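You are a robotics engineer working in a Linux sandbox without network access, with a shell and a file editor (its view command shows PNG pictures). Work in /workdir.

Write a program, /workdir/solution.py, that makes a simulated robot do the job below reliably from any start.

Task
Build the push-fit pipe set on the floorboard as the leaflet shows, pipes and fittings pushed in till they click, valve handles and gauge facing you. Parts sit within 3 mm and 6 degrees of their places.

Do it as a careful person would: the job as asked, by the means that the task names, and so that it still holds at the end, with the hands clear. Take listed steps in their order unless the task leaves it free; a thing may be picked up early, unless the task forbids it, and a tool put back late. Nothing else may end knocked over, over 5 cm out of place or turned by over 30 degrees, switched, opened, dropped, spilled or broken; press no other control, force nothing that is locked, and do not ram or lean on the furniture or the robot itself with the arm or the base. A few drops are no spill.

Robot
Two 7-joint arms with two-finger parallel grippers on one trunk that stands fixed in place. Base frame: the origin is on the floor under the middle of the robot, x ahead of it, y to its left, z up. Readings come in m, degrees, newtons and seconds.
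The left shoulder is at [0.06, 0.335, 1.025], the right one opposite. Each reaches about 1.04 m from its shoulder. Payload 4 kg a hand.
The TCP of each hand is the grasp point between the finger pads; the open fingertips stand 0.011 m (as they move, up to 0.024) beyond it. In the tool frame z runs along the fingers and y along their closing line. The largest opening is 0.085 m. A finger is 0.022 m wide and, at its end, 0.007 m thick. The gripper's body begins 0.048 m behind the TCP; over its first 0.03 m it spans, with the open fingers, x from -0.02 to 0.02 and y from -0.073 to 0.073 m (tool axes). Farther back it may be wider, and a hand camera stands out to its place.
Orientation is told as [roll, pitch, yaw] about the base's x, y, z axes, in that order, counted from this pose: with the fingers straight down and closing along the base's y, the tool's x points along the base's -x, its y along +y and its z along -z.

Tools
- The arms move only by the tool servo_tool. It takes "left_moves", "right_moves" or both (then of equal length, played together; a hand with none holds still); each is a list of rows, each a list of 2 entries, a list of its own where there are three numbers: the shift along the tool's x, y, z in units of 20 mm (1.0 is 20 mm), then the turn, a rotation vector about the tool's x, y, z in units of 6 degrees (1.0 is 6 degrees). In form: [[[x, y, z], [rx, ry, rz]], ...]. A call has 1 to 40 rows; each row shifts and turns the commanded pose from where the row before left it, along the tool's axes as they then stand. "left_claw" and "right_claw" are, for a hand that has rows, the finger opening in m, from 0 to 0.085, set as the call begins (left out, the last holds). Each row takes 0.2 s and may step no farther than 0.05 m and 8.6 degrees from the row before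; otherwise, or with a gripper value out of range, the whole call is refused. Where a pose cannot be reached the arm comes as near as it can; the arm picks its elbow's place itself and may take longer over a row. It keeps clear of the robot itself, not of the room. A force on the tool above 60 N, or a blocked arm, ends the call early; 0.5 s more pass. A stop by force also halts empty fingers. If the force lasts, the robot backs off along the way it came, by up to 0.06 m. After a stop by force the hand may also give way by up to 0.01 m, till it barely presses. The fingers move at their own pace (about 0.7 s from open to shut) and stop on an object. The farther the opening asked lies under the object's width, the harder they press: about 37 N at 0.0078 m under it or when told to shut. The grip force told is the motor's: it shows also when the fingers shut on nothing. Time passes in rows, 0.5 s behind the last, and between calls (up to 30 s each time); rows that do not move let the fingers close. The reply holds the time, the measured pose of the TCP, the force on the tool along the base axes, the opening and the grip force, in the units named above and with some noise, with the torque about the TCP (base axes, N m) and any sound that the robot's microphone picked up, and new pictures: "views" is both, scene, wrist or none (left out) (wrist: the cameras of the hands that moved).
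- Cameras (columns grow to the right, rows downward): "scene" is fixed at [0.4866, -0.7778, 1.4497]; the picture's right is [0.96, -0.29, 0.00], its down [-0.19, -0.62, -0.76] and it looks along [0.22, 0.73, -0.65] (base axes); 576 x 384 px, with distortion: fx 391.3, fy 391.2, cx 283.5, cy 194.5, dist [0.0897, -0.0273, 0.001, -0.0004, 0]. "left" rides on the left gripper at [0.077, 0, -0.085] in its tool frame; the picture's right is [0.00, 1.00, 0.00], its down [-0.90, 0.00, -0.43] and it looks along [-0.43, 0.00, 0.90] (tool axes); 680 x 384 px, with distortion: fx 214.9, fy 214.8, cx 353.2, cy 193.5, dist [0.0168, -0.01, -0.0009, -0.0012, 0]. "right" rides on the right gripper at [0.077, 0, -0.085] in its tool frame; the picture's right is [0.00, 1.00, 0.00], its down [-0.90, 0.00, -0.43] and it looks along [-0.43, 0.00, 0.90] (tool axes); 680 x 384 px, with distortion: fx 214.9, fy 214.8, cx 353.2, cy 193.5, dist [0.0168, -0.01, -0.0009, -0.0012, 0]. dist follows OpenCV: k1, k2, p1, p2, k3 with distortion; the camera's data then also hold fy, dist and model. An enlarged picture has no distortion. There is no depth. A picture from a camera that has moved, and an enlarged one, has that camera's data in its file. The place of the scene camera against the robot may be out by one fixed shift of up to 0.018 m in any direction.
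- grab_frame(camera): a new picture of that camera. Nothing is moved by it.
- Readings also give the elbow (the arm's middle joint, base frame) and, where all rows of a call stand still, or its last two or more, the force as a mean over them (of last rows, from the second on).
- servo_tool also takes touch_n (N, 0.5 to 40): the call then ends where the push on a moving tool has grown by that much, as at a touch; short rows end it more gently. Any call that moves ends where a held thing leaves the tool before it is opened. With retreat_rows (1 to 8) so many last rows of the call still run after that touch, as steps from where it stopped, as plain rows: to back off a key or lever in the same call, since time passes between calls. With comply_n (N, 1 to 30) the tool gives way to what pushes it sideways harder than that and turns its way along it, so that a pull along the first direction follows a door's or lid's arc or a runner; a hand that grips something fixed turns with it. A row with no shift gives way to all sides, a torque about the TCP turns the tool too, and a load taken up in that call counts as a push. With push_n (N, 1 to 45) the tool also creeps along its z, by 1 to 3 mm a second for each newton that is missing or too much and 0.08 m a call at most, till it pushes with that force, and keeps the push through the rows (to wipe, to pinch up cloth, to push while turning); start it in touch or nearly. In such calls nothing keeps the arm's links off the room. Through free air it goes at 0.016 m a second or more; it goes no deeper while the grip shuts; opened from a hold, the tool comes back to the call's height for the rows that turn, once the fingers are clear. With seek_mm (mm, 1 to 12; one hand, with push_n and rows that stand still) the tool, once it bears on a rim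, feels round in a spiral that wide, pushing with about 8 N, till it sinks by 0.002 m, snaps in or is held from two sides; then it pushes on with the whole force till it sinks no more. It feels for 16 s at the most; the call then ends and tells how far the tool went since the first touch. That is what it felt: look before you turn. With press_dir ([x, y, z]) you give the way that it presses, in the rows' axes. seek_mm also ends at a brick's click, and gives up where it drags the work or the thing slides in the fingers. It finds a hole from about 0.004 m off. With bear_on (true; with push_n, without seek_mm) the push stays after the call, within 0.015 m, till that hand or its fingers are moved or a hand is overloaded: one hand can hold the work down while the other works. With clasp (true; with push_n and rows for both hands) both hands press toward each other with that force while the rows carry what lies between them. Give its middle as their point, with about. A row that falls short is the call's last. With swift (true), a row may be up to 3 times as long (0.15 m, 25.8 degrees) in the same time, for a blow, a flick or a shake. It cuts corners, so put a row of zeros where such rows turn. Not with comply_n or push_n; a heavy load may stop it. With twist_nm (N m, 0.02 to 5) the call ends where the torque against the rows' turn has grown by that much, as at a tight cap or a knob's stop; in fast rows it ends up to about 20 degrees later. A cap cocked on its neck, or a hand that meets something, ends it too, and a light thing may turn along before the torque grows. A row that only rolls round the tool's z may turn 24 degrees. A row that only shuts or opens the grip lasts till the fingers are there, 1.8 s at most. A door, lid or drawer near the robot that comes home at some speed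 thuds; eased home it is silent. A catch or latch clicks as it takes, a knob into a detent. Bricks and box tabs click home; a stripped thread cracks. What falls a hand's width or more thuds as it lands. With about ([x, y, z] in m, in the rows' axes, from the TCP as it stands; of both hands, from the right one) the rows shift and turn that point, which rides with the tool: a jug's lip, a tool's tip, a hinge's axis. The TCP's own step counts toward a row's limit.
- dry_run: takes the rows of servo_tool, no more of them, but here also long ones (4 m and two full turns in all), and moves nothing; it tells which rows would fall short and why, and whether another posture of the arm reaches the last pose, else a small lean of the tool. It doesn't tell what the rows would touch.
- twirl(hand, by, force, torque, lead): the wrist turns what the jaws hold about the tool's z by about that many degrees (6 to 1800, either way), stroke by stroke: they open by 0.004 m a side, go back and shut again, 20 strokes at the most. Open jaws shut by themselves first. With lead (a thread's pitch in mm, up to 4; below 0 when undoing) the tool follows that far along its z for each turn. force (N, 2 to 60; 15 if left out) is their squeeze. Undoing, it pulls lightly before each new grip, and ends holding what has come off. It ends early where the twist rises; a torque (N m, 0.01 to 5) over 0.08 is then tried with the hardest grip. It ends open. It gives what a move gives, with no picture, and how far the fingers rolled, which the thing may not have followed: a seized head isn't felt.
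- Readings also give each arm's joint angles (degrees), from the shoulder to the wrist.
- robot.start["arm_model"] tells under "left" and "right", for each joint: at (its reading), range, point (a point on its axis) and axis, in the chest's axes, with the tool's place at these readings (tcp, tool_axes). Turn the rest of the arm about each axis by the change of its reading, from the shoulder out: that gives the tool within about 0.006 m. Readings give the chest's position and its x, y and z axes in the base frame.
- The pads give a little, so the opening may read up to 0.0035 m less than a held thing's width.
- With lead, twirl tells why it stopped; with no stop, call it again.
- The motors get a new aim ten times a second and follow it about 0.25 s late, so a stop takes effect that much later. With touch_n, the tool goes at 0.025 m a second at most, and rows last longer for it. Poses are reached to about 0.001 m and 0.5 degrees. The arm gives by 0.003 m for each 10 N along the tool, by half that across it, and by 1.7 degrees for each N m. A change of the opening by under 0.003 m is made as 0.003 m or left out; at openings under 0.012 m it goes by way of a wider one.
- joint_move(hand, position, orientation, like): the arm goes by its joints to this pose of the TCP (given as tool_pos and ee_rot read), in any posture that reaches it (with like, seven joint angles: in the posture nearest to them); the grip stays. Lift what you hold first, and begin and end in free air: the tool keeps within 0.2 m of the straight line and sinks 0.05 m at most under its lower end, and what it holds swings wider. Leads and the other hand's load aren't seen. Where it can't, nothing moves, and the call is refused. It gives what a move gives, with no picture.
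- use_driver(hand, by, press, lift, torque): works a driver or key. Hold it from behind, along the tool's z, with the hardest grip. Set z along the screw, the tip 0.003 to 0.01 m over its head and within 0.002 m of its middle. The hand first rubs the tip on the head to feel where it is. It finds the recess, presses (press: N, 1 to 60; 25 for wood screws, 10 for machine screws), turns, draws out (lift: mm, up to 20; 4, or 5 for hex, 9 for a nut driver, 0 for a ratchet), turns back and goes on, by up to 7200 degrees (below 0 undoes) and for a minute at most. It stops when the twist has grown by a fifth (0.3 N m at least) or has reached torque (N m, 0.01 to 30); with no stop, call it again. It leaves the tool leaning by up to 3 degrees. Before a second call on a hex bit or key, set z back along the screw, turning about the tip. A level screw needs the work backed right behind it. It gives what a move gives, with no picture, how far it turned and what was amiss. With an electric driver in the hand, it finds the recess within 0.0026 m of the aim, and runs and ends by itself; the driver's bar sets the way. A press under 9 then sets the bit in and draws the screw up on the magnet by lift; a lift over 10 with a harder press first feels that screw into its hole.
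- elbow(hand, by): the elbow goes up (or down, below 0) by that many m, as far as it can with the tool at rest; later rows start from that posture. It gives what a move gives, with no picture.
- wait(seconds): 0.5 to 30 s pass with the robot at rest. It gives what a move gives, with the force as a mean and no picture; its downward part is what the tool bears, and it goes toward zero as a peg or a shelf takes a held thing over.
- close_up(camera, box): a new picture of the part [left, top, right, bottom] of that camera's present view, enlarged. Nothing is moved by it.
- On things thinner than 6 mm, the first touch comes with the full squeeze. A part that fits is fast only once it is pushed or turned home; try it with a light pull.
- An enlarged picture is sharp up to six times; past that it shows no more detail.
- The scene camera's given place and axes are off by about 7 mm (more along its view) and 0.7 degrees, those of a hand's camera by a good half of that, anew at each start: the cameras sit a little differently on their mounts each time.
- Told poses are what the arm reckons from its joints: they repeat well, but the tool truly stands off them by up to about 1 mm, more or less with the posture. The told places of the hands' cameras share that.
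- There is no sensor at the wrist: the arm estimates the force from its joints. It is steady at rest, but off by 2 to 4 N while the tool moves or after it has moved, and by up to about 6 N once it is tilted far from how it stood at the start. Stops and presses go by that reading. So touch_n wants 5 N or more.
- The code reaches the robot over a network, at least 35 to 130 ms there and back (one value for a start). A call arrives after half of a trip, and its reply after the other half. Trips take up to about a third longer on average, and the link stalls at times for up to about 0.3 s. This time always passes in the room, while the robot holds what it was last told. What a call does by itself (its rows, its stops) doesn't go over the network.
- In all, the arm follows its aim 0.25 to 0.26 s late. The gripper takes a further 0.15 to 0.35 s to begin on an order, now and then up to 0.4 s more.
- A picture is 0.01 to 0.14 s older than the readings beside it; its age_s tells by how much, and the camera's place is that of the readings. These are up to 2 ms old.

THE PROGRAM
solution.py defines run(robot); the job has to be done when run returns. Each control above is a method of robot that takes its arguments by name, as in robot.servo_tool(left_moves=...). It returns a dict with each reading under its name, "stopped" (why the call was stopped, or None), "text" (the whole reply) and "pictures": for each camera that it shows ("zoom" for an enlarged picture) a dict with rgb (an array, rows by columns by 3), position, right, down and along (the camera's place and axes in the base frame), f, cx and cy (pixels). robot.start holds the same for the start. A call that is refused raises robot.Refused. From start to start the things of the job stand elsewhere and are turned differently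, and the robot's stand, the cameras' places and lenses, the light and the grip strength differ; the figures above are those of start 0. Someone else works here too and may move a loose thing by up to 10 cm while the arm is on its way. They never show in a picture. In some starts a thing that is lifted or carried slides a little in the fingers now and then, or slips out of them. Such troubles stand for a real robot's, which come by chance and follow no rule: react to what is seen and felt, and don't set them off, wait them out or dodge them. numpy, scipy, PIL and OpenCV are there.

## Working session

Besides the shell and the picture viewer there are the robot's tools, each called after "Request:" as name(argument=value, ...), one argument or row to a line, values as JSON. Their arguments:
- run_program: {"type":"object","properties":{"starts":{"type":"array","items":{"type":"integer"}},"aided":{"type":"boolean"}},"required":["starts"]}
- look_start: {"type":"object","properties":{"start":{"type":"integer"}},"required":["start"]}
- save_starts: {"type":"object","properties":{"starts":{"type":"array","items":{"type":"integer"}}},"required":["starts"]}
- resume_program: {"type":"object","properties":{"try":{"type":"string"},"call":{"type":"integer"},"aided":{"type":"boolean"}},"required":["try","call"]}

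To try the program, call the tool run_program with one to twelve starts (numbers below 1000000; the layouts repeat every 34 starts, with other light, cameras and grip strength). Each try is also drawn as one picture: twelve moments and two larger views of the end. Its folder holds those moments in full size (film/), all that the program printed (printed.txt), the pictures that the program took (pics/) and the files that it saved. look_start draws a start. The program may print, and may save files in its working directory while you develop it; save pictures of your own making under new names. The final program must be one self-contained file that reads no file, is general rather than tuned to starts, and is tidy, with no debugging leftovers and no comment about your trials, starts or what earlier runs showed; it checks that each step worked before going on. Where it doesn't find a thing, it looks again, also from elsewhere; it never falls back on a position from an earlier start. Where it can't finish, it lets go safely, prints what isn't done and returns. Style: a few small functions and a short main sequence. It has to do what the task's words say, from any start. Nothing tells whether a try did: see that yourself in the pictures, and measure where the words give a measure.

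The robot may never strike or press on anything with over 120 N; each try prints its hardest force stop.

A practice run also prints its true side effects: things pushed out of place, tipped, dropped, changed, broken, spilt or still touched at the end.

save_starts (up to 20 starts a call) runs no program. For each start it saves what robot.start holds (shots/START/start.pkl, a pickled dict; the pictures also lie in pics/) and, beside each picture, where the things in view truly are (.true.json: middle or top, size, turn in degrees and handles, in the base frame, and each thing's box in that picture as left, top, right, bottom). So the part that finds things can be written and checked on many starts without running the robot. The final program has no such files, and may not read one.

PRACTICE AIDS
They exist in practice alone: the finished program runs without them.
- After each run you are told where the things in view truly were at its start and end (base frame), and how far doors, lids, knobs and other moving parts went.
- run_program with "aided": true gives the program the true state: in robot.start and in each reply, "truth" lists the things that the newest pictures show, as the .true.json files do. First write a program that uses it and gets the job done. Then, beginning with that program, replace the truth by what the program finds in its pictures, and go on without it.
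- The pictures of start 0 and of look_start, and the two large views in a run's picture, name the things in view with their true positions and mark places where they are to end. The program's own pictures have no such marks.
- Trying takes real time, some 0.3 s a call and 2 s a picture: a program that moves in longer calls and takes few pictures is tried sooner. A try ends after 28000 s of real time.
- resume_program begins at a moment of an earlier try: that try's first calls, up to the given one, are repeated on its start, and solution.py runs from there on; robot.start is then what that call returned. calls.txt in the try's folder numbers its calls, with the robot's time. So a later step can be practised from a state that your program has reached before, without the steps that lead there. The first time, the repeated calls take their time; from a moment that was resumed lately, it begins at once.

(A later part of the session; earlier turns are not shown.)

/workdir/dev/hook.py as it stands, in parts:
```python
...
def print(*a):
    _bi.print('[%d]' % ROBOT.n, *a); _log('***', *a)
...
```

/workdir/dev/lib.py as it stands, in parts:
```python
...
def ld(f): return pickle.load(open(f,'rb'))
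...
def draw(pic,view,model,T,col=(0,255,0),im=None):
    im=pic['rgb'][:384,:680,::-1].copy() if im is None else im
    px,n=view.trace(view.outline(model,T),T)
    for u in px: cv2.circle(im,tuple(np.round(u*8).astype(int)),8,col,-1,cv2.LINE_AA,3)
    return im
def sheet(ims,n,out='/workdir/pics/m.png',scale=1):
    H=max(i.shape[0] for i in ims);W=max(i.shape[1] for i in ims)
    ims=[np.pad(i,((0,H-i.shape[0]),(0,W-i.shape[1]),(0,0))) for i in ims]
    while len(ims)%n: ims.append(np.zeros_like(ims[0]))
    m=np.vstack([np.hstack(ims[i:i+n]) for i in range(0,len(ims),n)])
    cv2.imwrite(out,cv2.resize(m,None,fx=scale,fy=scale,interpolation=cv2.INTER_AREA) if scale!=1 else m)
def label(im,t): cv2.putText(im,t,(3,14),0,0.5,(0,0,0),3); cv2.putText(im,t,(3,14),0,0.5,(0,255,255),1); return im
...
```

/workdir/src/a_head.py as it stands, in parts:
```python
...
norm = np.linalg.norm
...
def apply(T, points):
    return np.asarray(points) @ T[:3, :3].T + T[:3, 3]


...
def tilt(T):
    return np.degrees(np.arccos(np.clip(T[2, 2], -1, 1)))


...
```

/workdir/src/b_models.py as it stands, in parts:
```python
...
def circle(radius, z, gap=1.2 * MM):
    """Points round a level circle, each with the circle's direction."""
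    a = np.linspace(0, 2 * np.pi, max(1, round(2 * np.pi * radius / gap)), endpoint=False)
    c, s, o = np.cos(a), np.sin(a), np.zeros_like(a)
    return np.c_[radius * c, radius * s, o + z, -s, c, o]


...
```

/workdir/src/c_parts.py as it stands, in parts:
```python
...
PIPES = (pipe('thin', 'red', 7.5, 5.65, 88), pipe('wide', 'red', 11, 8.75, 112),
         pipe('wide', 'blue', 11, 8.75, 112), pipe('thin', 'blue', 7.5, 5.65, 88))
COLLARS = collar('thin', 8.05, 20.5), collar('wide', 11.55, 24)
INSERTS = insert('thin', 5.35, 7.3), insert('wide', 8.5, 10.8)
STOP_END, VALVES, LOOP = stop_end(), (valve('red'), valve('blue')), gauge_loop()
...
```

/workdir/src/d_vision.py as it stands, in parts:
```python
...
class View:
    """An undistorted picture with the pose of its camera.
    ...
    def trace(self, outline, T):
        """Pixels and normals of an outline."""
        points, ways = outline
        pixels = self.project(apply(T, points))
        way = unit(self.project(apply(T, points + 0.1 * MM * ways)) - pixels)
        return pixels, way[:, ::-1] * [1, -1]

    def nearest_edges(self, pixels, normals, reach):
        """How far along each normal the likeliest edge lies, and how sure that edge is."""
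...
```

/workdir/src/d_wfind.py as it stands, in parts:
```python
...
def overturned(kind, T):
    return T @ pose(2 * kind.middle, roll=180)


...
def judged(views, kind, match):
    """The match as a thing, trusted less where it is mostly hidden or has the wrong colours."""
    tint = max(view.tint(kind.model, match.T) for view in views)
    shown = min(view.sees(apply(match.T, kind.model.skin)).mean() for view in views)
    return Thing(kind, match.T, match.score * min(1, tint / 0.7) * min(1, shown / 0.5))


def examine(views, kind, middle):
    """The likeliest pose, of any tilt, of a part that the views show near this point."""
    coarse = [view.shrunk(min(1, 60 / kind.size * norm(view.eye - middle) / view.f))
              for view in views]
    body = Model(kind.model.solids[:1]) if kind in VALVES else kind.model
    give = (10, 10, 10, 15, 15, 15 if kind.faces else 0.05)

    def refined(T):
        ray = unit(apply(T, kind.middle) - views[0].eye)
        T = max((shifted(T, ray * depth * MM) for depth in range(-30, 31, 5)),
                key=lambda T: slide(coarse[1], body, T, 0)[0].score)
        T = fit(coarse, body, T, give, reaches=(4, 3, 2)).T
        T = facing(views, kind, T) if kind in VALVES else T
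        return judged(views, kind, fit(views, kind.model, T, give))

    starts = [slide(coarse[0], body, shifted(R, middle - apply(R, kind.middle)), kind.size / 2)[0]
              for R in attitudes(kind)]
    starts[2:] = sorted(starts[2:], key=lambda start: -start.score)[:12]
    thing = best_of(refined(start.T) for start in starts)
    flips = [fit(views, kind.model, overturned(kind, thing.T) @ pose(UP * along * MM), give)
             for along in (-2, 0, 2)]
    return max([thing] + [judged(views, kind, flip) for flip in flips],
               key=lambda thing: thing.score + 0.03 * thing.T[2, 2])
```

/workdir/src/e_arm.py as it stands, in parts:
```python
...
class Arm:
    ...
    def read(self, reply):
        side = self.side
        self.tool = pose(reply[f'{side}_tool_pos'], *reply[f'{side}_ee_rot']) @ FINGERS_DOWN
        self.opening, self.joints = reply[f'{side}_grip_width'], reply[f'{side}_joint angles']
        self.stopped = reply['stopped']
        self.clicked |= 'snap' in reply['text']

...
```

```bash
cd /workdir && python - <<'EOF'
p='/workdir/src/d_wfind.py'; s=open(p).read()
s=s.replace('''def examine(views, kind, middle):''','''def fluted(view, T):
    """How much the upper rim of a valve waves in and out twelve times, as its foot's rim does."""
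    rim = circle(VALVES[0].width / 2, VALVES[0].height)
    offsets, sure = view.nearest_edges(*view.trace((rim[:, :3], rim[:, 3:]), T), 3)
    return abs(np.mean(sure * offsets * np.exp(12j * np.arctan2(rim[:, 1], rim[:, 0]))))


def examine(views, kind, middle):''')
s=s.replace('''    return max([thing] + [judged(views, kind, flip) for flip in flips],
               key=lambda thing: thing.score + 0.03 * thing.T[2, 2])
''','''    thing = max([thing] + [judged(views, kind, flip) for flip in flips],
                key=lambda thing: thing.score + 0.03 * thing.T[2, 2])
    if kind in VALVES and tilt(thing.T) < 45 and min(fluted(view, thing.T) for view in views) > 0.2:
        return thing._replace(T=overturned(kind, thing.T))
    return thing
''')
open(p,'w').write(s)
EOF
cat > dev/t17.py <<'EOF'
"""examine on collected cases"""
exec(open('/workdir/dev/lib.py').read())
from multiprocessing import Pool
K={k.name:k for k in (*PIPES,*COLLARS,*INSERTS,STOP_END,*VALVES,LOOP)}
def mk(v): return View({**v[0],'rgb':cv2.imdecode(v[0]['rgb'],1)},*v[1:])
E=[e for f in sys.argv[1].split(',') for e in ld(f) if (len(sys.argv)<3 or any(a in e['name']+' %s:%d'%(e['d'],e['n']) for a in sys.argv[2].split(',')))]
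def one(e):
    cv2.setNumThreads(1); k=K[e['name']]; vs=[mk(v) for v in e['views']]; t0=time.process_time()
    b=examine(vs,k,e['seed']); t=e['truth']; c=apply(b.T,k.middle+([-0.007,0,0] if k in VALVES else 0))
    bad=(b.score<0.6 or abs(tilt(b.T)-t['tilt'])>4 or norm(c-t['centre'])>0.003) if t else b.score>0.4
    txt='%s %d %-14s score %.2f (%.2f) tilt %3.0f '%(e['d'],e['n'],k.name,b.score,e['score'],tilt(b.T))+('true %3.0f err %s seed %s'%(t['tilt'],np.round((c-t['centre'])*1000),np.round((e['seed']-t['centre'])*1000)) if t else 'no truth')
    ims=[label(draw({'rgb':v.rgb},v,k.model,b.T)[:,148:532].copy(),'%s %d %.2f'%(e['d'],e['n'],b.score)) for v in vs]
    return bad,txt,ims,time.process_time()-t0
if __name__=='__main__':
    with Pool(2) as p: R=p.map(one,E,1)
    for r in R:
        if r[0] or len(R)<12: print(r[1])
    print(len(R),'cases',sum(r[0] for r in R),'bad; mean time %.1f'%np.mean([r[3] for r in R]))
    ims=[i for r in R if r[0] or len(R)<9 for i in r[2]]
    if ims: sheet(ims[:24],4 if len(ims)<17 else 6,scale=0.9 if len(ims)<17 else 0.7)
EOF
time python dev/t17.py dev/ex024.pk
```

```text
024_start35 144 thin blue pipe score 0.54 (0.54) tilt 180 true 180 err [-0. -1.  1.] seed [  5.  -1. -17.]
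024_start35 598 red valve      score 0.18 (0.18) tilt  11 true 180 err [  10.   -9. -109.] seed [ 33. -38. -69.]
024_start35 715 red valve      score 0.16 (0.21) tilt  30 true 180 err [ 18.  28. -27.] seed [ 57. -10. -55.]
024_start37 227 thin collar    score 0.57 (0.76) tilt 172 true 180 err [ 0. -0.  3.] seed [-8. -5. 50.]
024_start39 513 gauge loop     score 0.79 (0.79) tilt   0 no truth
024_start40 69 thin red pipe  score 0.35 (0.35) tilt 175 true  90 err [-10.  44. -31.] seed [-11.  19. -11.]
024_start40 73 thin red pipe  score 0.00 (0.00) tilt   6 true  90 err [ 50. -28. -34.] seed [ 17. -29.   3.]
024_start40 81 thin red pipe  score 0.29 (0.28) tilt 151 true  90 err [-20.  13.  87.] seed [-39. -29.  73.]
024_start40 478 wide insert    score 0.48 (0.48) tilt  72 no truth
024_start40 534 wide insert    score 0.41 (0.41) tilt  72 no truth
137 cases 10 bad; mean time 3.0
real	3m31.659s
user	6m54.505s
sys	0m1.877s
```

```bash
cd /workdir && wc -l src/*.py && cat src/a_head.py src/b_models.py src/c_parts.py
```

```text
   81 src/a_head.py
  187 src/b_models.py
  134 src/c_parts.py
  233 src/d_vision.py
  123 src/d_wfind.py
  138 src/e_arm.py
  196 src/f_bench.py
  130 src/g_plan.py
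  204 src/h_work.py
 1426 total
"""Builds the push-fit pipe set on the floorboard, in the order of the leaflet.

Every thing is found by fitting the edges of a simple solid model to pictures from the hand
cameras. Lengths are in m and angles in degrees; the models' measures are given in mm.
A pose is a 4 x 4 matrix. A part's frame has its origin at its foot, z up its axis and its
handle or dial towards -x.
"""
from collections import namedtuple
from contextlib import contextmanager
from copy import copy
from functools import cached_property, lru_cache
from itertools import islice, product

import cv2
import numpy as np
from scipy.spatial.transform import Rotation

MM = 0.001
UP = np.array([0.0, 0.0, 1.0])
inv = np.linalg.inv
norm = np.linalg.norm


class Trouble(Exception):
    """Something did not go as it should."""


@contextmanager
def tolerated():
    """Tells of a trouble and goes on."""
    try:
        yield
    except Trouble as trouble:
        print(trouble)


# ---------------------------------------------------------------- poses

def pose(at=(0, 0, 0), roll=0, pitch=0, yaw=0):
    T = np.eye(4)
    T[:3, :3] = Rotation.from_euler('xyz', [roll, pitch, yaw], degrees=True).as_matrix()
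    T[:3, 3] = at
    return T


def apply(T, points):
    return np.asarray(points) @ T[:3, :3].T + T[:3, 3]


def shifted(T, by):
    T = T.copy()
    T[:3, 3] += by
    return T


def turned(T, rotvec, about):
    """The pose turned about a point by a rotation vector (radians, outer axes)."""
    turn = np.eye(4)
    turn[:3, :3] = Rotation.from_rotvec(rotvec).as_matrix()
    return shifted(turn @ shifted(T, -about), about)


def turn_between(A, B):
    return Rotation.from_matrix(B[:3, :3] @ A[:3, :3].T).as_rotvec()


def angle_between(A, B):
    return np.degrees(norm(turn_between(A, B)))


def heading(v):
    return np.degrees(np.arctan2(v[1], v[0]))


def tilt(T):
    return np.degrees(np.arccos(np.clip(T[2, 2], -1, 1)))


def unit(v):
    return v / np.maximum(norm(v, axis=-1, keepdims=True), 1e-12)


# ---------------------------------------------------------------- models

def stroke(a, b, gap=1.2 * MM):
    """Points along a straight edge, each with the edge's direction."""
    a, b = np.asarray(a, float), np.asarray(b, float)
    n = max(1, round(norm(b - a) / gap))
    points = a + (np.arange(n)[:, None] + 0.5) / n * (b - a)
    return np.hstack([points, np.tile(unit(b - a), (n, 1))])


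def circle(radius, z, gap=1.2 * MM):
    """Points round a level circle, each with the circle's direction."""
    a = np.linspace(0, 2 * np.pi, max(1, round(2 * np.pi * radius / gap)), endpoint=False)
    c, s, o = np.cos(a), np.sin(a), np.zeros_like(a)
    return np.c_[radius * c, radius * s, o + z, -s, c, o]


class Lathe:
    """A turned solid: its (radius, height) outline, and the rims and flanks that show as edges."""
    GRID = 0.1 * MM

    def __init__(self, outline, rims=(), flanks=(), at=np.eye(4)):
        self.at, self.flanks = at, np.reshape(flanks, (-1, 3)) * MM
        self.rims = [circle(r * MM, z * MM) for r, z in rims]
        outline = np.array(outline) * MM
        cells = np.round(outline / self.GRID).astype(np.int32) + [0, 1]
        solid = cv2.fillPoly(np.zeros(cells.max(0)[::-1] + 2, np.uint8), [cells], 1)
        self.solid = cv2.erode(solid, np.ones((9, 9), np.uint8)) > 0
        stations = np.vstack([stroke(a, b, 6 * MM)[:, :2] for a, b in zip(outline, outline[1:])])
        self.skin = np.vstack([circle(r, z, 6 * MM)[:, :3] for r, z in np.r_[outline, stations]])

    def edges(self, eye):
        found = list(self.rims)
        for r, low, high in self.flanks:
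            spread = np.arccos(min(1, r / max(norm(eye[:2]), 1e-9)))
            for a in np.arctan2(eye[1], eye[0]) + np.array([-spread, spread]):
                x, y = r * np.cos(a), r * np.sin(a)
                found.append(stroke((x, y, low), (x, y, high)))
        return found

    def holds(self, P):
        row = np.clip(P[..., 2] / self.GRID + 1.5, 0, self.solid.shape[0] - 1)
        col = np.minimum(np.hypot(P[..., 0], P[..., 1]) / self.GRID + 0.5, self.solid.shape[1] - 1)
        return self.solid[row.astype(int), col.astype(int)]


class Block:
    """A box between two corners, with the lines and the level rings (x, y, z, radius) that show."""

    def __init__(self, low, high, lines=(), rings=()):
        self.at, self.low, self.high = np.eye(4), np.array(low) * MM, np.array(high) * MM
        self.lines = [stroke(*np.array(ends) * MM) for ends in lines]
        self.lines += [circle(r * MM, z * MM) + np.r_[x, y, 0, 0, 0, 0] * MM for x, y, z, r in rings]
        self.core = np.array([(self.low + 2.5 * MM, self.high - 2.5 * MM)])

    @cached_property
    def skin(self):
        axes = [np.linspace(a, b, int((b - a) / (7 * MM)) + 2) for a, b in zip(self.low, self.high)]
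        grid = np.stack(np.meshgrid(*axes), -1).reshape(-1, 3)
        return grid[((grid == self.low) | (grid == self.high)).any(1)]

    def edges(self, eye):
        return self.lines

    def holds(self, P):
        return ((P > self.low + 0.4 * MM) & (P < self.high - 0.4 * MM)).all(-1)


class Model:
    """Solids that make up one thing, with spots on it that must have certain colours.

    It turns most readily about its pivot. Nothing of it shows under the height low, or behind
    the solids that are its covers.
    """

    def __init__(self, solids, spots=(), pivot=(0, 0, 0), low=-np.inf):
        self.solids, self.pivot, self.low, self.covers = solids, np.array(pivot) * MM, low, []
        self.spots = [(colour, np.array(points, float) * MM) for colour, points in spots]

    def masked(self, low=-np.inf, covers=()):
        model = copy(self)
        model.low, model.covers = low, list(covers)
        return model

    def solids_at(self, T):
        moved = [copy(solid) for solid in self.solids]
        for solid in moved:
            solid.at = T @ solid.at
        return moved

    @cached_property
    def skin(self):
        return np.vstack([apply(solid.at, solid.skin) for solid in self.solids])

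    def holds(self, P):
        return np.any([s.holds(apply(inv(s.at), P)) for s in self.solids + self.covers], axis=0)

    def shows(self, points, eye):
        steps = np.r_[1:40:1.2, 40:200:4][:, None, None] * MM
        hidden = self.holds(points + steps * unit(eye - points)).any(0)
        return ~hidden & (points[:, 2] >= self.low)

    def edges(self, eye):
        """Points and directions of the edges that are seen from this place."""
        points, ways = [], []
        for solid in self.solids:
            for edge in solid.edges(apply(inv(solid.at), eye)):
                points.append(apply(solid.at, edge[:, :3]))
                ways.append(edge[:, 3:] @ solid.at[:3, :3].T)
        points, ways = np.vstack(points), np.vstack(ways)
        seen = self.shows(points, eye)
        return points[seen], ways[seen]


# ---------------------------------------------------------------- the hand

FINGERS_DOWN = np.diag([-1.0, 1.0, -1.0, 1.0])
NOMINAL_MOUNT = pose((0.077, 0, -0.085), roll=-25.45, yaw=90)
WIDEST = 0.085
LEVEL = 25  # the hand's lean at which its camera looks straight down


def leaning(at, lean=LEVEL, yaw=0, roll=0):
    """The tool pose whose fingers lean forward from straight down, with the camera on top."""
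    return pose(at, roll=roll, yaw=180 + yaw) @ pose(pitch=lean) @ FINGERS_DOWN


def stance(tool):
    """The lean, yaw and roll of a tool pose."""
    R = (pose(yaw=180) @ tool @ FINGERS_DOWN)[:3, :3]
    return Rotation.from_matrix(R).as_euler('ZXY', degrees=True)[[2, 0, 1]]


def way(A, B, step):
    """The tool poses on the straight way from one to another, both ends included."""
    a, b = (np.r_[T[:3, 3], stance(T)] for T in (A, B))
    n = max(1, norm(b[:3] - a[:3]) / step, norm(b[3:] - a[3:]) / 7)
    return [leaning(p[:3], *p[3:]) for p in np.linspace(a, b, int(np.ceil(n)) + 1)]


def fingertip(opening):
    """How far the fingertips stand beyond the TCP at this opening."""
    return np.sqrt(0.0575 ** 2 - (opening / 2 - 0.0057) ** 2) - 0.0333


def pad_edges(opening):
    """The edges of the finger pads that the hand's own camera sees, in the tool frame."""
    y, tip = opening / 2 / MM, fingertip(opening) / MM
    lines = [[(11, y + 1.5, tip - 35), (11, y + 1.5, tip - 6)],
             [(11, y + 6.5, tip - 35), (11, y + 6.5, tip - 14)],
             [(11, y + 2, tip - 37.5), (11, y + 6, tip - 37.5)],
             [(11, y + 2, tip - 3.45), (11, y + 6, tip - 3.45)],
             [(-11, y, tip - 35), (-11, y, tip - 6)],
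             [(-6.5, y, tip), (6.5, y, tip)]]
    return Model([Block((0, 0, 0), (0, 0, 0), np.array(lines) * [1, s, 1]) for s in (-1, 1)])


@lru_cache(64)
def hand_boxes(opening):
    """The low and high corners of boxes that enclose the hand, in the tool frame."""
    y, tip = opening / 2 / MM, fingertip(opening) / MM
    finger = np.array([((-11, y, tip - 38), (11, y + 8, tip)),
                       ((-8, y + 6, tip - 38), (8, y + 16, tip - 6)),
                       ((-19, y + 1, tip - 58), (19, y + 15, tip - 38)),
                       ((-14, y + 15, tip - 58), (14, y + 33, tip - 41)),
                       ((-20, max(y / 2, 8), -68), (20, min(y + 46, 74), tip - 58))])
    body = [((-20, -30, -64), (20, 30, -48)), ((-20, -71, -96), (20, 71, -64)),
            ((-39, -42, -150), (39, 42, -80)), ((-50, -50, -300), (50, 50, -150)),
            ((39, -22, -112), (100, 22, -66)), ((39, -48, -180), (78, 48, -130))]
    return np.sort(np.vstack([finger, finger * [1, -1, 1], body]), axis=1) * MM


@lru_cache(64)
def hand_points(opening):
    """The corners and the middles of the hand's boxes, of their edges and of their faces."""
    shares = np.array(list(product((0, 0.5, 1), repeat=3)))
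    return np.vstack([low + shares * (high - low) for low, high in hand_boxes(opening)])


def clearance(tool, opening, points):
    """How far the hand keeps from these points; below 0 where it would hit one."""
    P = apply(inv(tool), points)
    P = P[(np.abs(P[:, :2]) < 0.11).all(1) & (P[:, 2] < 0.05)]
    return min(np.maximum(low - P, P - high).max(1).min(initial=1)
               for low, high in hand_boxes(opening))

# ---------------------------------------------------------------- the parts and the leaflet

def ring(radius, z):
    return circle(radius, z, radius / 2)[:, :3]


class Kind:
    """A kind of part, with its measures in mm.

    The pads close on its width and reach down to one of the heights grips. In a rack, its foot
    is raised over the bench and sunk under the rack's top. It is let go with drop left to fall.
    Between the pads it may turn about its three axes by some play, in degrees.
    """

    def __init__(self, name, solids, spots, width, height, grips, raised=0, sunk=0, drop=0,
                 clicks=True, faces=False, play=(0.5, 2, 0.05)):
        self.name, self.clicks, self.faces, self.play = name, clicks, faces, play
        self.model = Model(solids, spots, pivot=(0, 0, (grips[0] + height) / 2))
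        self.colour = spots[0][0].replace('white', 'plain')
        self.grips, self.middle = np.array(grips) * MM, UP * height / 2 * MM
        self.width, self.height, self.raised, self.sunk, self.drop, self.size = (
            np.array([width, height, raised, sunk, drop, max(width, height)]) * MM)


def pipe(size, colour, r, bore, length):
    body = Lathe([(bore, 0), (r, 0), (r, length), (bore, length)],
                 [(r, length - 0.5), (bore, length - 0.8), (r, 35.6), (r, 33.9), (r, 2.8),
                  (r - 1, 0)],
                 [(r, 3, length - 1)])
    spots = [(colour, np.r_[ring(r - 1, length), ring(r, length - 20), ring(r, 28)])]
    return Kind(f'{size} {colour} pipe', [body], spots, 2 * r, length, [length - 36], 6, 22)


def collar(size, hole, r):
    body = Lathe([(hole + 1.6, 0), (r, 0), (r, 8), (r - 2, 11), (hole, 11), (hole, 2)],
                 [(hole + 0.15, 11), (r - 2, 11), (r, 7.6), (r, 0), (hole, 2.4), (hole + 1.6, 0)],
                 [(r, 0, 8)])
    spots = [('plain', np.r_[ring(hole + 5, 11), ring(hole + 5, 0)])]
    return Kind(f'{size} collar', [body], spots, 2 * r, 11, [1.5], clicks=False)


def insert(size, stem, r):
    body = Lathe([(0, 0), (stem - 1.2, 0), (stem, 2), (stem, 26), (r, 26), (r, 27.2),
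                  (r - 0.7, 28.5), (0, 28.5)],
                 [(stem - 1.35, 28.5), (r, 27.2), (r, 26), (stem, 19.7), (stem, 17.8),
                  (stem - 1.2, 0)],
                 [(stem, 2, 26)])
    spots = [('white', np.r_[ring(stem + 0.3, 28.5), ring(stem, 13), ring(2, 0)])]
    return Kind(f'{size} insert', [body], spots, 2 * r, 28.5, [19.5], 8, 8, 7.5, clicks=False)


def stop_end():
    body = Lathe([(0, 20), (7.8, 20), (7.8, 3.1), (10, 0), (14, 0), (14, 20), (13.1, 20),
                  (13.1, 26), (9, 31), (0, 31)],
                 [(9, 31), (13.1, 26), (14, 20), (14, 4.2), (13.9, 1), (13.9, 0), (10, 0),
                  (7.8, 3.1)],
                 [(13.95, 1, 19), (13.1, 20, 26)])
    spots = [('white', np.r_[ring(5, 31), ring(11, 28.6), ring(14, 12), ring(12, 0)])]
    return Kind('stop end', [body], spots, 28, 31, [4, 13])


def valve(colour):
    body = Lathe([(0, 23), (11.6, 23), (11.6, 3.3), (14, 0), (17.5, 0), (17.5, 24), (15.6, 24),
                  (15.6, 50), (17.5, 50), (17.5, 72), (14, 72), (11.6, 68.3), (11.6, 49), (0, 49)],
                 [(17.4, 72), (14, 72), (11.6, 68.3), (17.5, 70), (17.5, 66.9), (17.3, 50),
                  (17.5, 24), (17.4, 4.1), (17.4, 1.1), (17.3, 0), (14, 0), (11.6, 3.3)],
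                 [(17.45, 1, 23), (15.6, 25, 49), (17.45, 51, 71)])
    handle = Lathe([(0, 21), (4.8, 21), (4.8, 51), (0, 51)], [(5, 50.6), (5, 21.4)],
                   [(5.2, 23, 49)], pose((-26.8 * MM, 0, 0)))
    spots = [('plain', np.r_[ring(15.7, 72), ring(17.5, 58), ring(17.5, 14), ring(15.7, 0)]),
             (colour, np.r_[ring(2, 51), ring(4.8, 44), ring(4.8, 28), ring(2, 21)] - [27, 0, 0])]
    return Kind(f'{colour} valve', [body, handle], spots, 35, 72, [44, 60],
                faces=True, play=(0.5, 2, 4))


def gauge_loop():
    dial = pose((11 * MM, 0, 89 * MM), pitch=-90)
    gauge = Lathe([(0, 0), (21.3, 0), (21.3, 22), (0, 22)], [(21.2, 0), (19.1, 22)],
                  [(21.3, 1, 21)], dial)
    bar = Lathe([(0, 0), (11, 0), (11, 33), (12, 33), (12, 59), (11, 59), (11, 92), (0, 92)],
                [(11.5, 33), (11.5, 59)], [(10.8, 10, 32), (12.1, 33, 59), (10.8, 60, 82)],
                pose((0, 46 * MM, 45 * MM), roll=90))
    legs = [Lathe([(0, 0), (11, 0), (11, 26), (12, 26), (12, 29), (11, 29), (11, 45), (0, 45)],
                  [(12, 29), (11, 1)], [(10.95, 1, 26)], pose((0, y * MM, 0))) for y in (-43, 43)]
    spots = [('copper', [(x, y, 45 + z) for y in (-32, -22, 22, 32)
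                         for x, z in ((-11, 0), (-7.8, 7.8), (0, 11), (7.8, 7.8), (11, 0))]),
             ('white', apply(dial, ring(11, 22) * MM) / MM),
             ('dark', apply(dial, ring(11, 0) * MM) / MM)]
    return Kind('gauge loop', [gauge, bar, *legs], spots, 43, 110, [68], 6, 14,
                faces=True, play=(3, 2, 1))


HOLES = (118, 43, -43, -118)
BOARD_HEIGHT = 58 * MM
BOARD = Model([Block((-48, -168, -58), (48, 168, -12)),
               Block((-40, -165, -58), (40, 165, 0),
                     [[(40 * s, -165, 0), (40 * s, 165, 0)] for s in (-1, 1)]
                     + [[(-40, 165 * s, 0), (40, 165 * s, 0)] for s in (-1, 1)],
                     [(0, y, 0, r) for y, r in zip(HOLES, (9.5, 13, 13, 9.5))]
                     + [(x, y, 1, 4) for x in (-27, 27) for y in (-154, 154)])])
LEAFLET_ROOM = Model([Block((180, -260, -58), (185, 210, 30)),
                      Block((210, -260, 30), (215, 210, 130)),
                      Block((240, -260, 130), (245, 210, 240))])

PIPES = (pipe('thin', 'red', 7.5, 5.65, 88), pipe('wide', 'red', 11, 8.75, 112),
         pipe('wide', 'blue', 11, 8.75, 112), pipe('thin', 'blue', 7.5, 5.65, 88))
COLLARS = collar('thin', 8.05, 20.5), collar('wide', 11.55, 24)
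INSERTS = insert('thin', 5.35, 7.3), insert('wide', 8.5, 10.8)
STOP_END, VALVES, LOOP = stop_end(), (valve('red'), valve('blue')), gauge_loop()

Step = namedtuple('Step', 'kind seat depth host')


def leaflet():
    """The steps in their order, all in the board's frame.

    Each has a part, its seat, how deep that lies under the mouth that it enters, and what shows
    of the parts that take it.
    """
    def step(kind, y, depth, hosts):
        mouth = max((host.seat[2, 3] + host.kind.height for host in hosts), default=0)
        solids = [solid for host in hosts for solid in host.kind.model.solids_at(host.seat)]
        shown = max((host.seat[2, 3] + host.depth + 0.012 * (host.kind in PIPES)
                     for host in hosts), default=0)
        host = Model(solids, pivot=(0, y, mouth / MM), low=shown) if hosts else BOARD
        return Step(kind, pose((0, y * MM, mouth - depth * MM)), depth * MM, host)

    pipes = [step(kind, y, 34, []) for kind, y in zip(PIPES, HOLES)]
    sizes = list(zip((0, 1, 1, 0), HOLES, pipes))
    collars = [step(COLLARS[i], y, below.kind.height / MM - 34, [below]) for i, y, below in sizes]
    inserts = [step(INSERTS[i], y, 26, [below]) for i, y, below in sizes]
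    stop_ends = [step(STOP_END, HOLES[i], 19.5, [inserts[i]]) for i in (0, 3)]
    valves = [step(kind, HOLES[i], 23, [inserts[i]]) for i, kind in zip((1, 2), VALVES)]
    return pipes + collars + inserts + stop_ends + valves + [step(LOOP, 0, 21.5, valves)]
```

```bash
cd /workdir && cat src/d_vision.py src/d_wfind.py
```

```text
# ---------------------------------------------------------------- seeing

HUES = {'wood': (0, 0), 'plain': (-0.11, -0.22), 'red': (0.65, -0.16), 'blue': (-0.48, -0.66),
        'copper': (0.27, 0.09)}

Match = namedtuple('Match', 'score T')


def best_of(matches):
    return max(matches, key=lambda match: match.score)


class View:
    """An undistorted picture with the pose of its camera.

    Screens are what stands in its way, the hand first, each a pose and some boxes. Colours are
    judged against the tones of the bench's wood.
    """
    WAYS = 8

    def __init__(self, picture, camera, screens=(), wood=None):
        self.rgb, self.camera, self.screens = picture['rgb'], camera, screens
        self.f, self.centre = picture['f'], np.array([picture['cx'], picture['cy']])
        self.eye, self.size = camera[:3, 3], np.array(self.rgb.shape[1::-1])
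        red, green, blue = cv2.split(np.log(self.rgb.astype(np.float32) + 20))
        self.tones = cv2.GaussianBlur(
            cv2.merge([(red + green + blue) / 3, red - green, green - blue]), (0, 0), 0.8)
        self.wood = np.median(self.tones, axis=(0, 1)) if wood is None else wood

    def shrunk(self, scale):
        rgb = cv2.resize(self.rgb, None, fx=scale, fy=scale, interpolation=cv2.INTER_AREA)
        cx, cy = (self.centre + 0.5) * scale - 0.5
        picture = dict(rgb=rgb, f=self.f * scale, cx=cx, cy=cy)
        return View(picture, self.camera, self.screens, self.wood)

    def project(self, points):
        q = apply(inv(self.camera), points)
        return q[..., :2] / np.maximum(q[..., 2:], 0.01) * self.f + self.centre

    def ground(self, pixels, z):
        """Where the rays through these pixels meet the height z."""
        flat = (np.asarray(pixels) - self.centre) / self.f
        rays = np.concatenate([flat, np.ones_like(flat[..., :1])], -1) @ self.camera[:3, :3].T
        return self.eye + rays * (z - self.eye[2]) / np.minimum(rays[..., 2:], -1e-3)

    def sees(self, points):
        pixels = self.project(points)
        seen = ((pixels > 3) & (pixels < self.size - 4)).all(-1)
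        for T, boxes in self.screens:
            eye, P = apply(inv(T), self.eye), apply(inv(T), points)
            sides = (boxes - eye) / (P - eye + 1e-12)[:, None, None]
            enter, leave = sides.min(2).max(2), sides.max(2).min(2)
            seen &= ~((enter < leave) & (enter > 0) & (enter < 0.99)).any(1)
        return seen

    @cached_property
    def colours(self):
        """For each colour, the pixels that have it."""
        light, *hue = np.moveaxis(self.tones - self.wood, -1, 0)
        nearest = np.argmin([np.hypot(hue[0] - a, hue[1] - b) for a, b in HUES.values()], axis=0)
        masks = {name: nearest == i for i, name in enumerate(HUES)}
        return {**masks, 'white': masks['plain'] & (light > -0.4), 'dark': light < -0.4}

    def likeness(self, colour, shapes):
        """How like the colour each pixel is; 0 on the fingers and on these shapes of points."""
        hue = np.float32(HUES[colour])
        like = np.maximum(1 - norm(self.tones[..., 1:] - self.wood[1:] - hue, axis=-1) / norm(hue), 0)
        tool, boxes = self.screens[0]
        fingers = [apply(tool, list(product(*box.T))) for box in boxes if box[0, 2] > -0.07]
        for points in shapes + fingers:
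            cv2.fillConvexPoly(like, cv2.convexHull(self.project(points).astype(np.int32)), 0)
        return like

    def tint(self, model, T):
        """The share of the model's spots that have their colour; 0 if too few are in sight."""
        shares = []
        for colour, spots in model.spots:
            points = apply(T, spots[model.shows(spots, apply(inv(T), self.eye))])
            u, v = np.round(self.project(points[self.sees(points)])).astype(int).T
            if len(u) >= 3:
                shares.append(self.colours[colour][v, u].mean())
        return min(shares) if len(shares) >= min(2, len(model.spots)) else 0

    def patches(self, colour, z, gap):
        """Middle and heading of each patch of the colour, taken to be at the height z."""
        scale = self.f / (self.eye[2] - z)
        mask = cv2.medianBlur(self.colours[colour].astype(np.uint8), 3)
        joined = cv2.dilate(mask, np.ones((int(gap * scale) + 1,) * 2, np.uint8))
        labels = cv2.connectedComponents(joined)[1] * mask
        areas = np.bincount(labels.ravel())[1:] / scale ** 2
        for label in np.flatnonzero((areas > 100 * MM ** 2) & (areas < 6000 * MM ** 2)) + 1:
            points = self.ground(np.argwhere(labels == label)[:, ::-1], z)
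            yield points.mean(0), heading(np.linalg.eigh(np.cov(points.T))[1][:, -1])

    @cached_property
    def slopes(self):
        gx, gy = (cv2.Sobel(self.tones, -1, i, 1 - i, scale=1 / 8) for i in (1, 0))
        return cv2.merge([(gx * gx).sum(2), (gx * gy).sum(2), (gy * gy).sum(2)])

    @staticmethod
    def contrast(slopes, nx, ny):
        """Strength of the edge that has this normal, less what runs across it."""
        xx, xy, yy = np.moveaxis(slopes, -1, 0)
        along = np.maximum(xx * nx * nx + 2 * xy * nx * ny + yy * ny * ny, 0)
        return np.maximum(np.sqrt(along) - 1.5 * np.sqrt(np.maximum(xx + yy - along, 0)), 0)

    @cached_property
    def edge_maps(self):
        maps = []
        for a in np.arange(self.WAYS) * np.pi / self.WAYS:
            g = self.contrast(self.slopes, float(np.cos(a)), float(np.sin(a)))
            g = cv2.dilate(g * g / (g * g + 0.02 ** 2), np.ones((3, 3), np.uint8))
            maps.append(cv2.GaussianBlur(g, (0, 0), 1.0))
        return np.array(maps)

    def outline(self, model, T):
        """The model's edge points in sight at the pose T, and their directions, in its frame.

        They are thinned where the picture crowds them.
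        """
        eye = apply(inv(T), self.eye)
        points, ways = model.edges(eye)
        rays = points - eye
        share = (norm(np.cross(ways, unit(rays)), axis=1) * self.sees(apply(T, points))
                 * np.minimum(1, 0.6 * MM * self.f / norm(rays, axis=1)))
        kept = np.diff(np.floor(np.cumsum(share)), prepend=0) > 0
        return points[kept], ways[kept]

    def trace(self, outline, T):
        """Pixels and normals of an outline."""
        points, ways = outline
        pixels = self.project(apply(T, points))
        way = unit(self.project(apply(T, points + 0.1 * MM * ways)) - pixels)
        return pixels, way[:, ::-1] * [1, -1]

    def nearest_edges(self, pixels, normals, reach):
        """How far along each normal the likeliest edge lies, and how sure that edge is."""
        s = np.arange(-reach - 1.0, reach + 1.5)
        grid = (pixels[:, None] + s[:, None] * normals[:, None]).astype(np.float32)
        g = self.contrast(cv2.remap(self.slopes, grid, None, cv2.INTER_LINEAR),
                          normals[:, :1], normals[:, 1:])
        before, at, after = g[:, :-2], g[:, 1:-1], g[:, 2:]
        sure = (at > before) * (at >= after) * at ** 2 / (at ** 2 + 0.012 ** 2)
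        offsets = s[1:-1] + (after - before) / np.maximum(4 * at - 2 * before - 2 * after, 1e-9)
        best = np.arange(len(g)), (sure * at ** 0.25 * np.exp(-(s[1:-1] / reach) ** 2)).argmax(1)
        return np.clip(offsets[best], -reach, reach), sure[best]


def slide(view, model, T, reach, count=1):
    """The level shifts of the pose, within reach, at which the model's edges match best."""
    outline = view.outline(model, T)
    if len(outline[0]) < 12:
        return [Match(0.0, T)]
    pixels, normals = view.trace(outline, T)
    middle = apply(T, outline[0].mean(0))
    r = int(np.clip(reach * view.f / norm(middle - view.eye), 1, 350))
    ways = np.round(np.arctan2(normals[:, 1], normals[:, 0]) / np.pi * view.WAYS).astype(int)
    votes = np.zeros((2 * r + 1, 2 * r + 1), np.float32)
    for (u, v), way in zip(np.round(pixels).astype(int), ways % view.WAYS):
        patch = view.edge_maps[way, max(v - r, 0):v + r + 1, max(u - r, 0):u + r + 1]
        top, left = max(r - v, 0), max(r - u, 0)
        votes[top:top + patch.shape[0], left:left + patch.shape[1]] += patch
    matches = []
    for _ in range(count):
        _, most, _, where = cv2.minMaxLoc(votes)
        cv2.circle(votes, where, 8, 0, -1)
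        there = view.ground(view.project(middle) + where - r, middle[2])
        matches.append(Match(most / len(pixels), shifted(T, there - middle)))
    return matches


def fit(views, model, T, give, near=None, reaches=(5, 3, 2, 2)):
    """Draws the pose onto the pictures' edges; the score is the share of the edges that match.

    give tells how far the pose may well be from near (or from T), in mm along its three axes
    and in degrees about them.
    """
    near = T if near is None else near
    axes = np.kron(np.eye(2), near[:3, :3])
    stiff = axes / np.r_[np.array(give[:3]) * MM, np.radians(give[3:])] ** 2 @ axes.T
    for reach in reaches:
        outlines = [(view, view.outline(model, T)) for view in views]
        outlines = [(view, outline) for view, outline in outlines if len(outline[0]) >= 12]
        if not outlines:
            return Match(0.0, T)
        for _ in range(3):
            pivot = apply(T, model.pivot)
            pulls = [edge_pulls(view, outline, T, pivot, reach) for view, outline in outlines]
            J, offsets, sure = map(np.concatenate, zip(*pulls))
            w = sure / (1 + (3 * offsets / reach) ** 2) / reach ** 2
            off = np.r_[pivot - apply(near, model.pivot), turn_between(near, T)]
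            step = np.linalg.solve(J.T * w @ J + stiff, J.T * w @ offsets - stiff @ off)
            T = shifted(turned(T, step[3:], pivot), step[:3])
    return Match(float(np.mean(sure * np.exp(-(offsets / 1.5) ** 4))), T)


def edge_pulls(view, outline, T, pivot, reach):
    """For each point of an outline: how it moves with the pose, its miss, and how sure that is."""
    pixels, normals = view.trace(outline, T)
    points = apply(T, outline[0])
    q = apply(inv(view.camera), points)
    pull = np.c_[normals, -(normals * q[:, :2]).sum(1) / q[:, 2]] * view.f / q[:, 2:]
    pull = pull @ view.camera[:3, :3].T
    return np.c_[pull, np.cross(points - pivot, pull)], *view.nearest_edges(pixels, normals, reach)


def locate(view, model, guesses, reach, give):
    """The best match of the model within reach of any of these poses; the first is the likeliest."""
    starts = [slide(view, model, T, reach)[0] for T in guesses]
    starts[1:] = sorted(starts[1:], key=lambda start: -start.score)[:3]
    return best_of(fit([view], model, start.T, give, guesses[0]) for start in starts)


def wiggle(views, model, match, give, near=None):
    """The best fit from the match, also when turned a little about each axis that gives."""
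    for axis, degrees in zip(np.eye(3), give[3:]):
        turns = [match.T[:3, :3] @ axis * np.radians(k * degrees) for k in (-2, -1, 1, 2)]
        starts = [turned(match.T, turn, apply(match.T, model.pivot)) for turn in turns]
        if degrees > 1:
            match = best_of([match] + [fit(views, model, T, give, near) for T in starts])
    return match


def camera_mount(pictures, opening):
    """The camera's true pose in the tool frame, from a picture and close-ups of the open pads."""
    pads, tool = pad_edges(opening), leaning((0, 0, 0))
    wide, *close = [View(picture, tool @ NOMINAL_MOUNT) for picture in pictures]
    give = (10, 10, 10, 0.6, 0.6, 0.6)
    guesses = [shifted(tool, UP * dz * MM) for dz in sorted(range(-16, 17, 2), key=abs)]
    score, T = fit(close, pads, locate(wide, pads, guesses, 0.014, give).T, give, tool, (4, 3, 2, 2, 2))
    return Match(score, inv(T) @ tool @ NOMINAL_MOUNT)


# ---------------------------------------------------------------- finding parts

Thing = namedtuple('Thing', 'kind T score')


def middle_of(thing):
    return apply(thing.T, thing.kind.middle)


def skin_of(thing):
    return apply(thing.T, thing.kind.model.skin)


def at_rest(kind, sideways):
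    """How a fit may move a part whose tilt is known."""
    return sideways, sideways, 1.5, 0.02, 0.02, kind.play[2]


def overlap(a, b):
    return norm((middle_of(a) - middle_of(b))[:2]) < 0.4 * (a.kind.width + b.kind.width)


def same(a, b):
    return a.kind is b.kind and overlap(a, b)


def sift(things, rivals):
    """The things that are likely and have no likelier rival, the surest first."""
    kept = []
    for thing in sorted(things, key=lambda thing: -thing.score):
        if thing.score > 0.4 and not any(rivals(thing, other) for other in kept):
            kept.append(thing)
    return kept


def facing(views, kind, T):
    """The pose, turned about its axis so that the part's colours are where they should be."""
    return max((T @ pose(yaw=yaw) for yaw in range(0, 360, 12)),
               key=lambda T: sum(view.tint(kind.model, T) for view in views))


def overturned(kind, T):
    return T @ pose(2 * kind.middle, roll=180)


def standing_guesses(view, kind, foot):
    """Poses at which a part of this kind may stand upright in the view."""
    if kind is LOOP:
        return [pose((*middle[:2], foot), yaw=along + side) for side in (-90, 90)
                for middle, along in view.patches('copper', foot + 0.045, 0.03)]
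    lid = kind.model.masked(kind.height - 5.5 * MM)
    under = pose(view.ground(view.size / 2, foot + kind.height) - UP * kind.height)
    guesses = [T for score, T in slide(view, lid, under, 1, count=8) if score > 0.3]
    return [facing([view], kind, T) for T in guesses] if kind.faces else guesses


def blots(views, kind, known, grid):
    """Points of the grid, likeliest first, where the kind's colour shows on no known shape."""
    blur = np.sqrt(kind.width * kind.height) / norm(grid[1, 0, 0] - grid[0, 0, 0]) / 3
    total, count = 0, 0
    for view in views:
        pixels = view.project(grid)
        u, v = np.moveaxis(np.clip(np.round(pixels), 0, view.size - 1).astype(int), -1, 0)
        inside = ((pixels > 0) & (pixels < view.size)).all(-1)
        like = view.likeness(kind.colour, known)[v, u]
        blot = cv2.GaussianBlur(like, (0, 0), blur) - cv2.GaussianBlur(like, (0, 0), 3 * blur)
        total, count = total + blot * inside, count + inside
    strength, points = (total / np.maximum(count, 2)).ravel(), grid.reshape(-1, 3)
    while strength.max() > 0.04:
        best = strength.argmax()
        yield points[best], strength[best]
        strength[norm(points[:, :2] - points[best, :2], axis=1) < 0.01 + kind.size / 2] = 0


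def attitudes(kind):
    """Turns that cover the ways in which a part may come to rest, the upright ones first."""
    pitches = (0, 30, -30, 60, -60, 85, -85, 105, -105) if kind is LOOP else (12, 30, 50, 70, 90)
    return [pose(), pose(pitch=180)] + [pose(pitch=pitch, yaw=yaw)
                                        for pitch in pitches for yaw in range(0, 360, 12)]


def judged(views, kind, match):
    """The match as a thing, trusted less where it is mostly hidden or has the wrong colours."""
    tint = max(view.tint(kind.model, match.T) for view in views)
    shown = min(view.sees(apply(match.T, kind.model.skin)).mean() for view in views)
    return Thing(kind, match.T, match.score * min(1, tint / 0.7) * min(1, shown / 0.5))


def fluted(view, T):
    """How much the upper rim of a valve waves in and out twelve times, as its foot's rim does."""
    rim = circle(VALVES[0].width / 2, VALVES[0].height)
    offsets, sure = view.nearest_edges(*view.trace((rim[:, :3], rim[:, 3:]), T), 3)
    return abs(np.mean(sure * offsets * np.exp(12j * np.arctan2(rim[:, 1], rim[:, 0]))))


def examine(views, kind, middle):
    """The likeliest pose, of any tilt, of a part that the views show near this point."""
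    coarse = [view.shrunk(min(1, 60 / kind.size * norm(view.eye - middle) / view.f))
              for view in views]
    body = Model(kind.model.solids[:1]) if kind in VALVES else kind.model
    give = (10, 10, 10, 15, 15, 15 if kind.faces else 0.05)

    def refined(T):
        ray = unit(apply(T, kind.middle) - views[0].eye)
        T = max((shifted(T, ray * depth * MM) for depth in range(-30, 31, 5)),
                key=lambda T: slide(coarse[1], body, T, 0)[0].score)
        T = fit(coarse, body, T, give, reaches=(4, 3, 2)).T
        T = facing(views, kind, T) if kind in VALVES else T
        return judged(views, kind, fit(views, kind.model, T, give))

    starts = [slide(coarse[0], body, shifted(R, middle - apply(R, kind.middle)), kind.size / 2)[0]
              for R in attitudes(kind)]
    starts[2:] = sorted(starts[2:], key=lambda start: -start.score)[:12]
    thing = best_of(refined(start.T) for start in starts)
    flips = [fit(views, kind.model, overturned(kind, thing.T) @ pose(UP * along * MM), give)
             for along in (-2, 0, 2)]
    thing = max([thing] + [judged(views, kind, flip) for flip in flips],
                key=lambda thing: thing.score + 0.03 * thing.T[2, 2])
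    if kind in VALVES and tilt(thing.T) < 45 and min(fluted(view, thing.T) for view in views) > 0.2:
        return thing._replace(T=overturned(kind, thing.T))
    return thing
```

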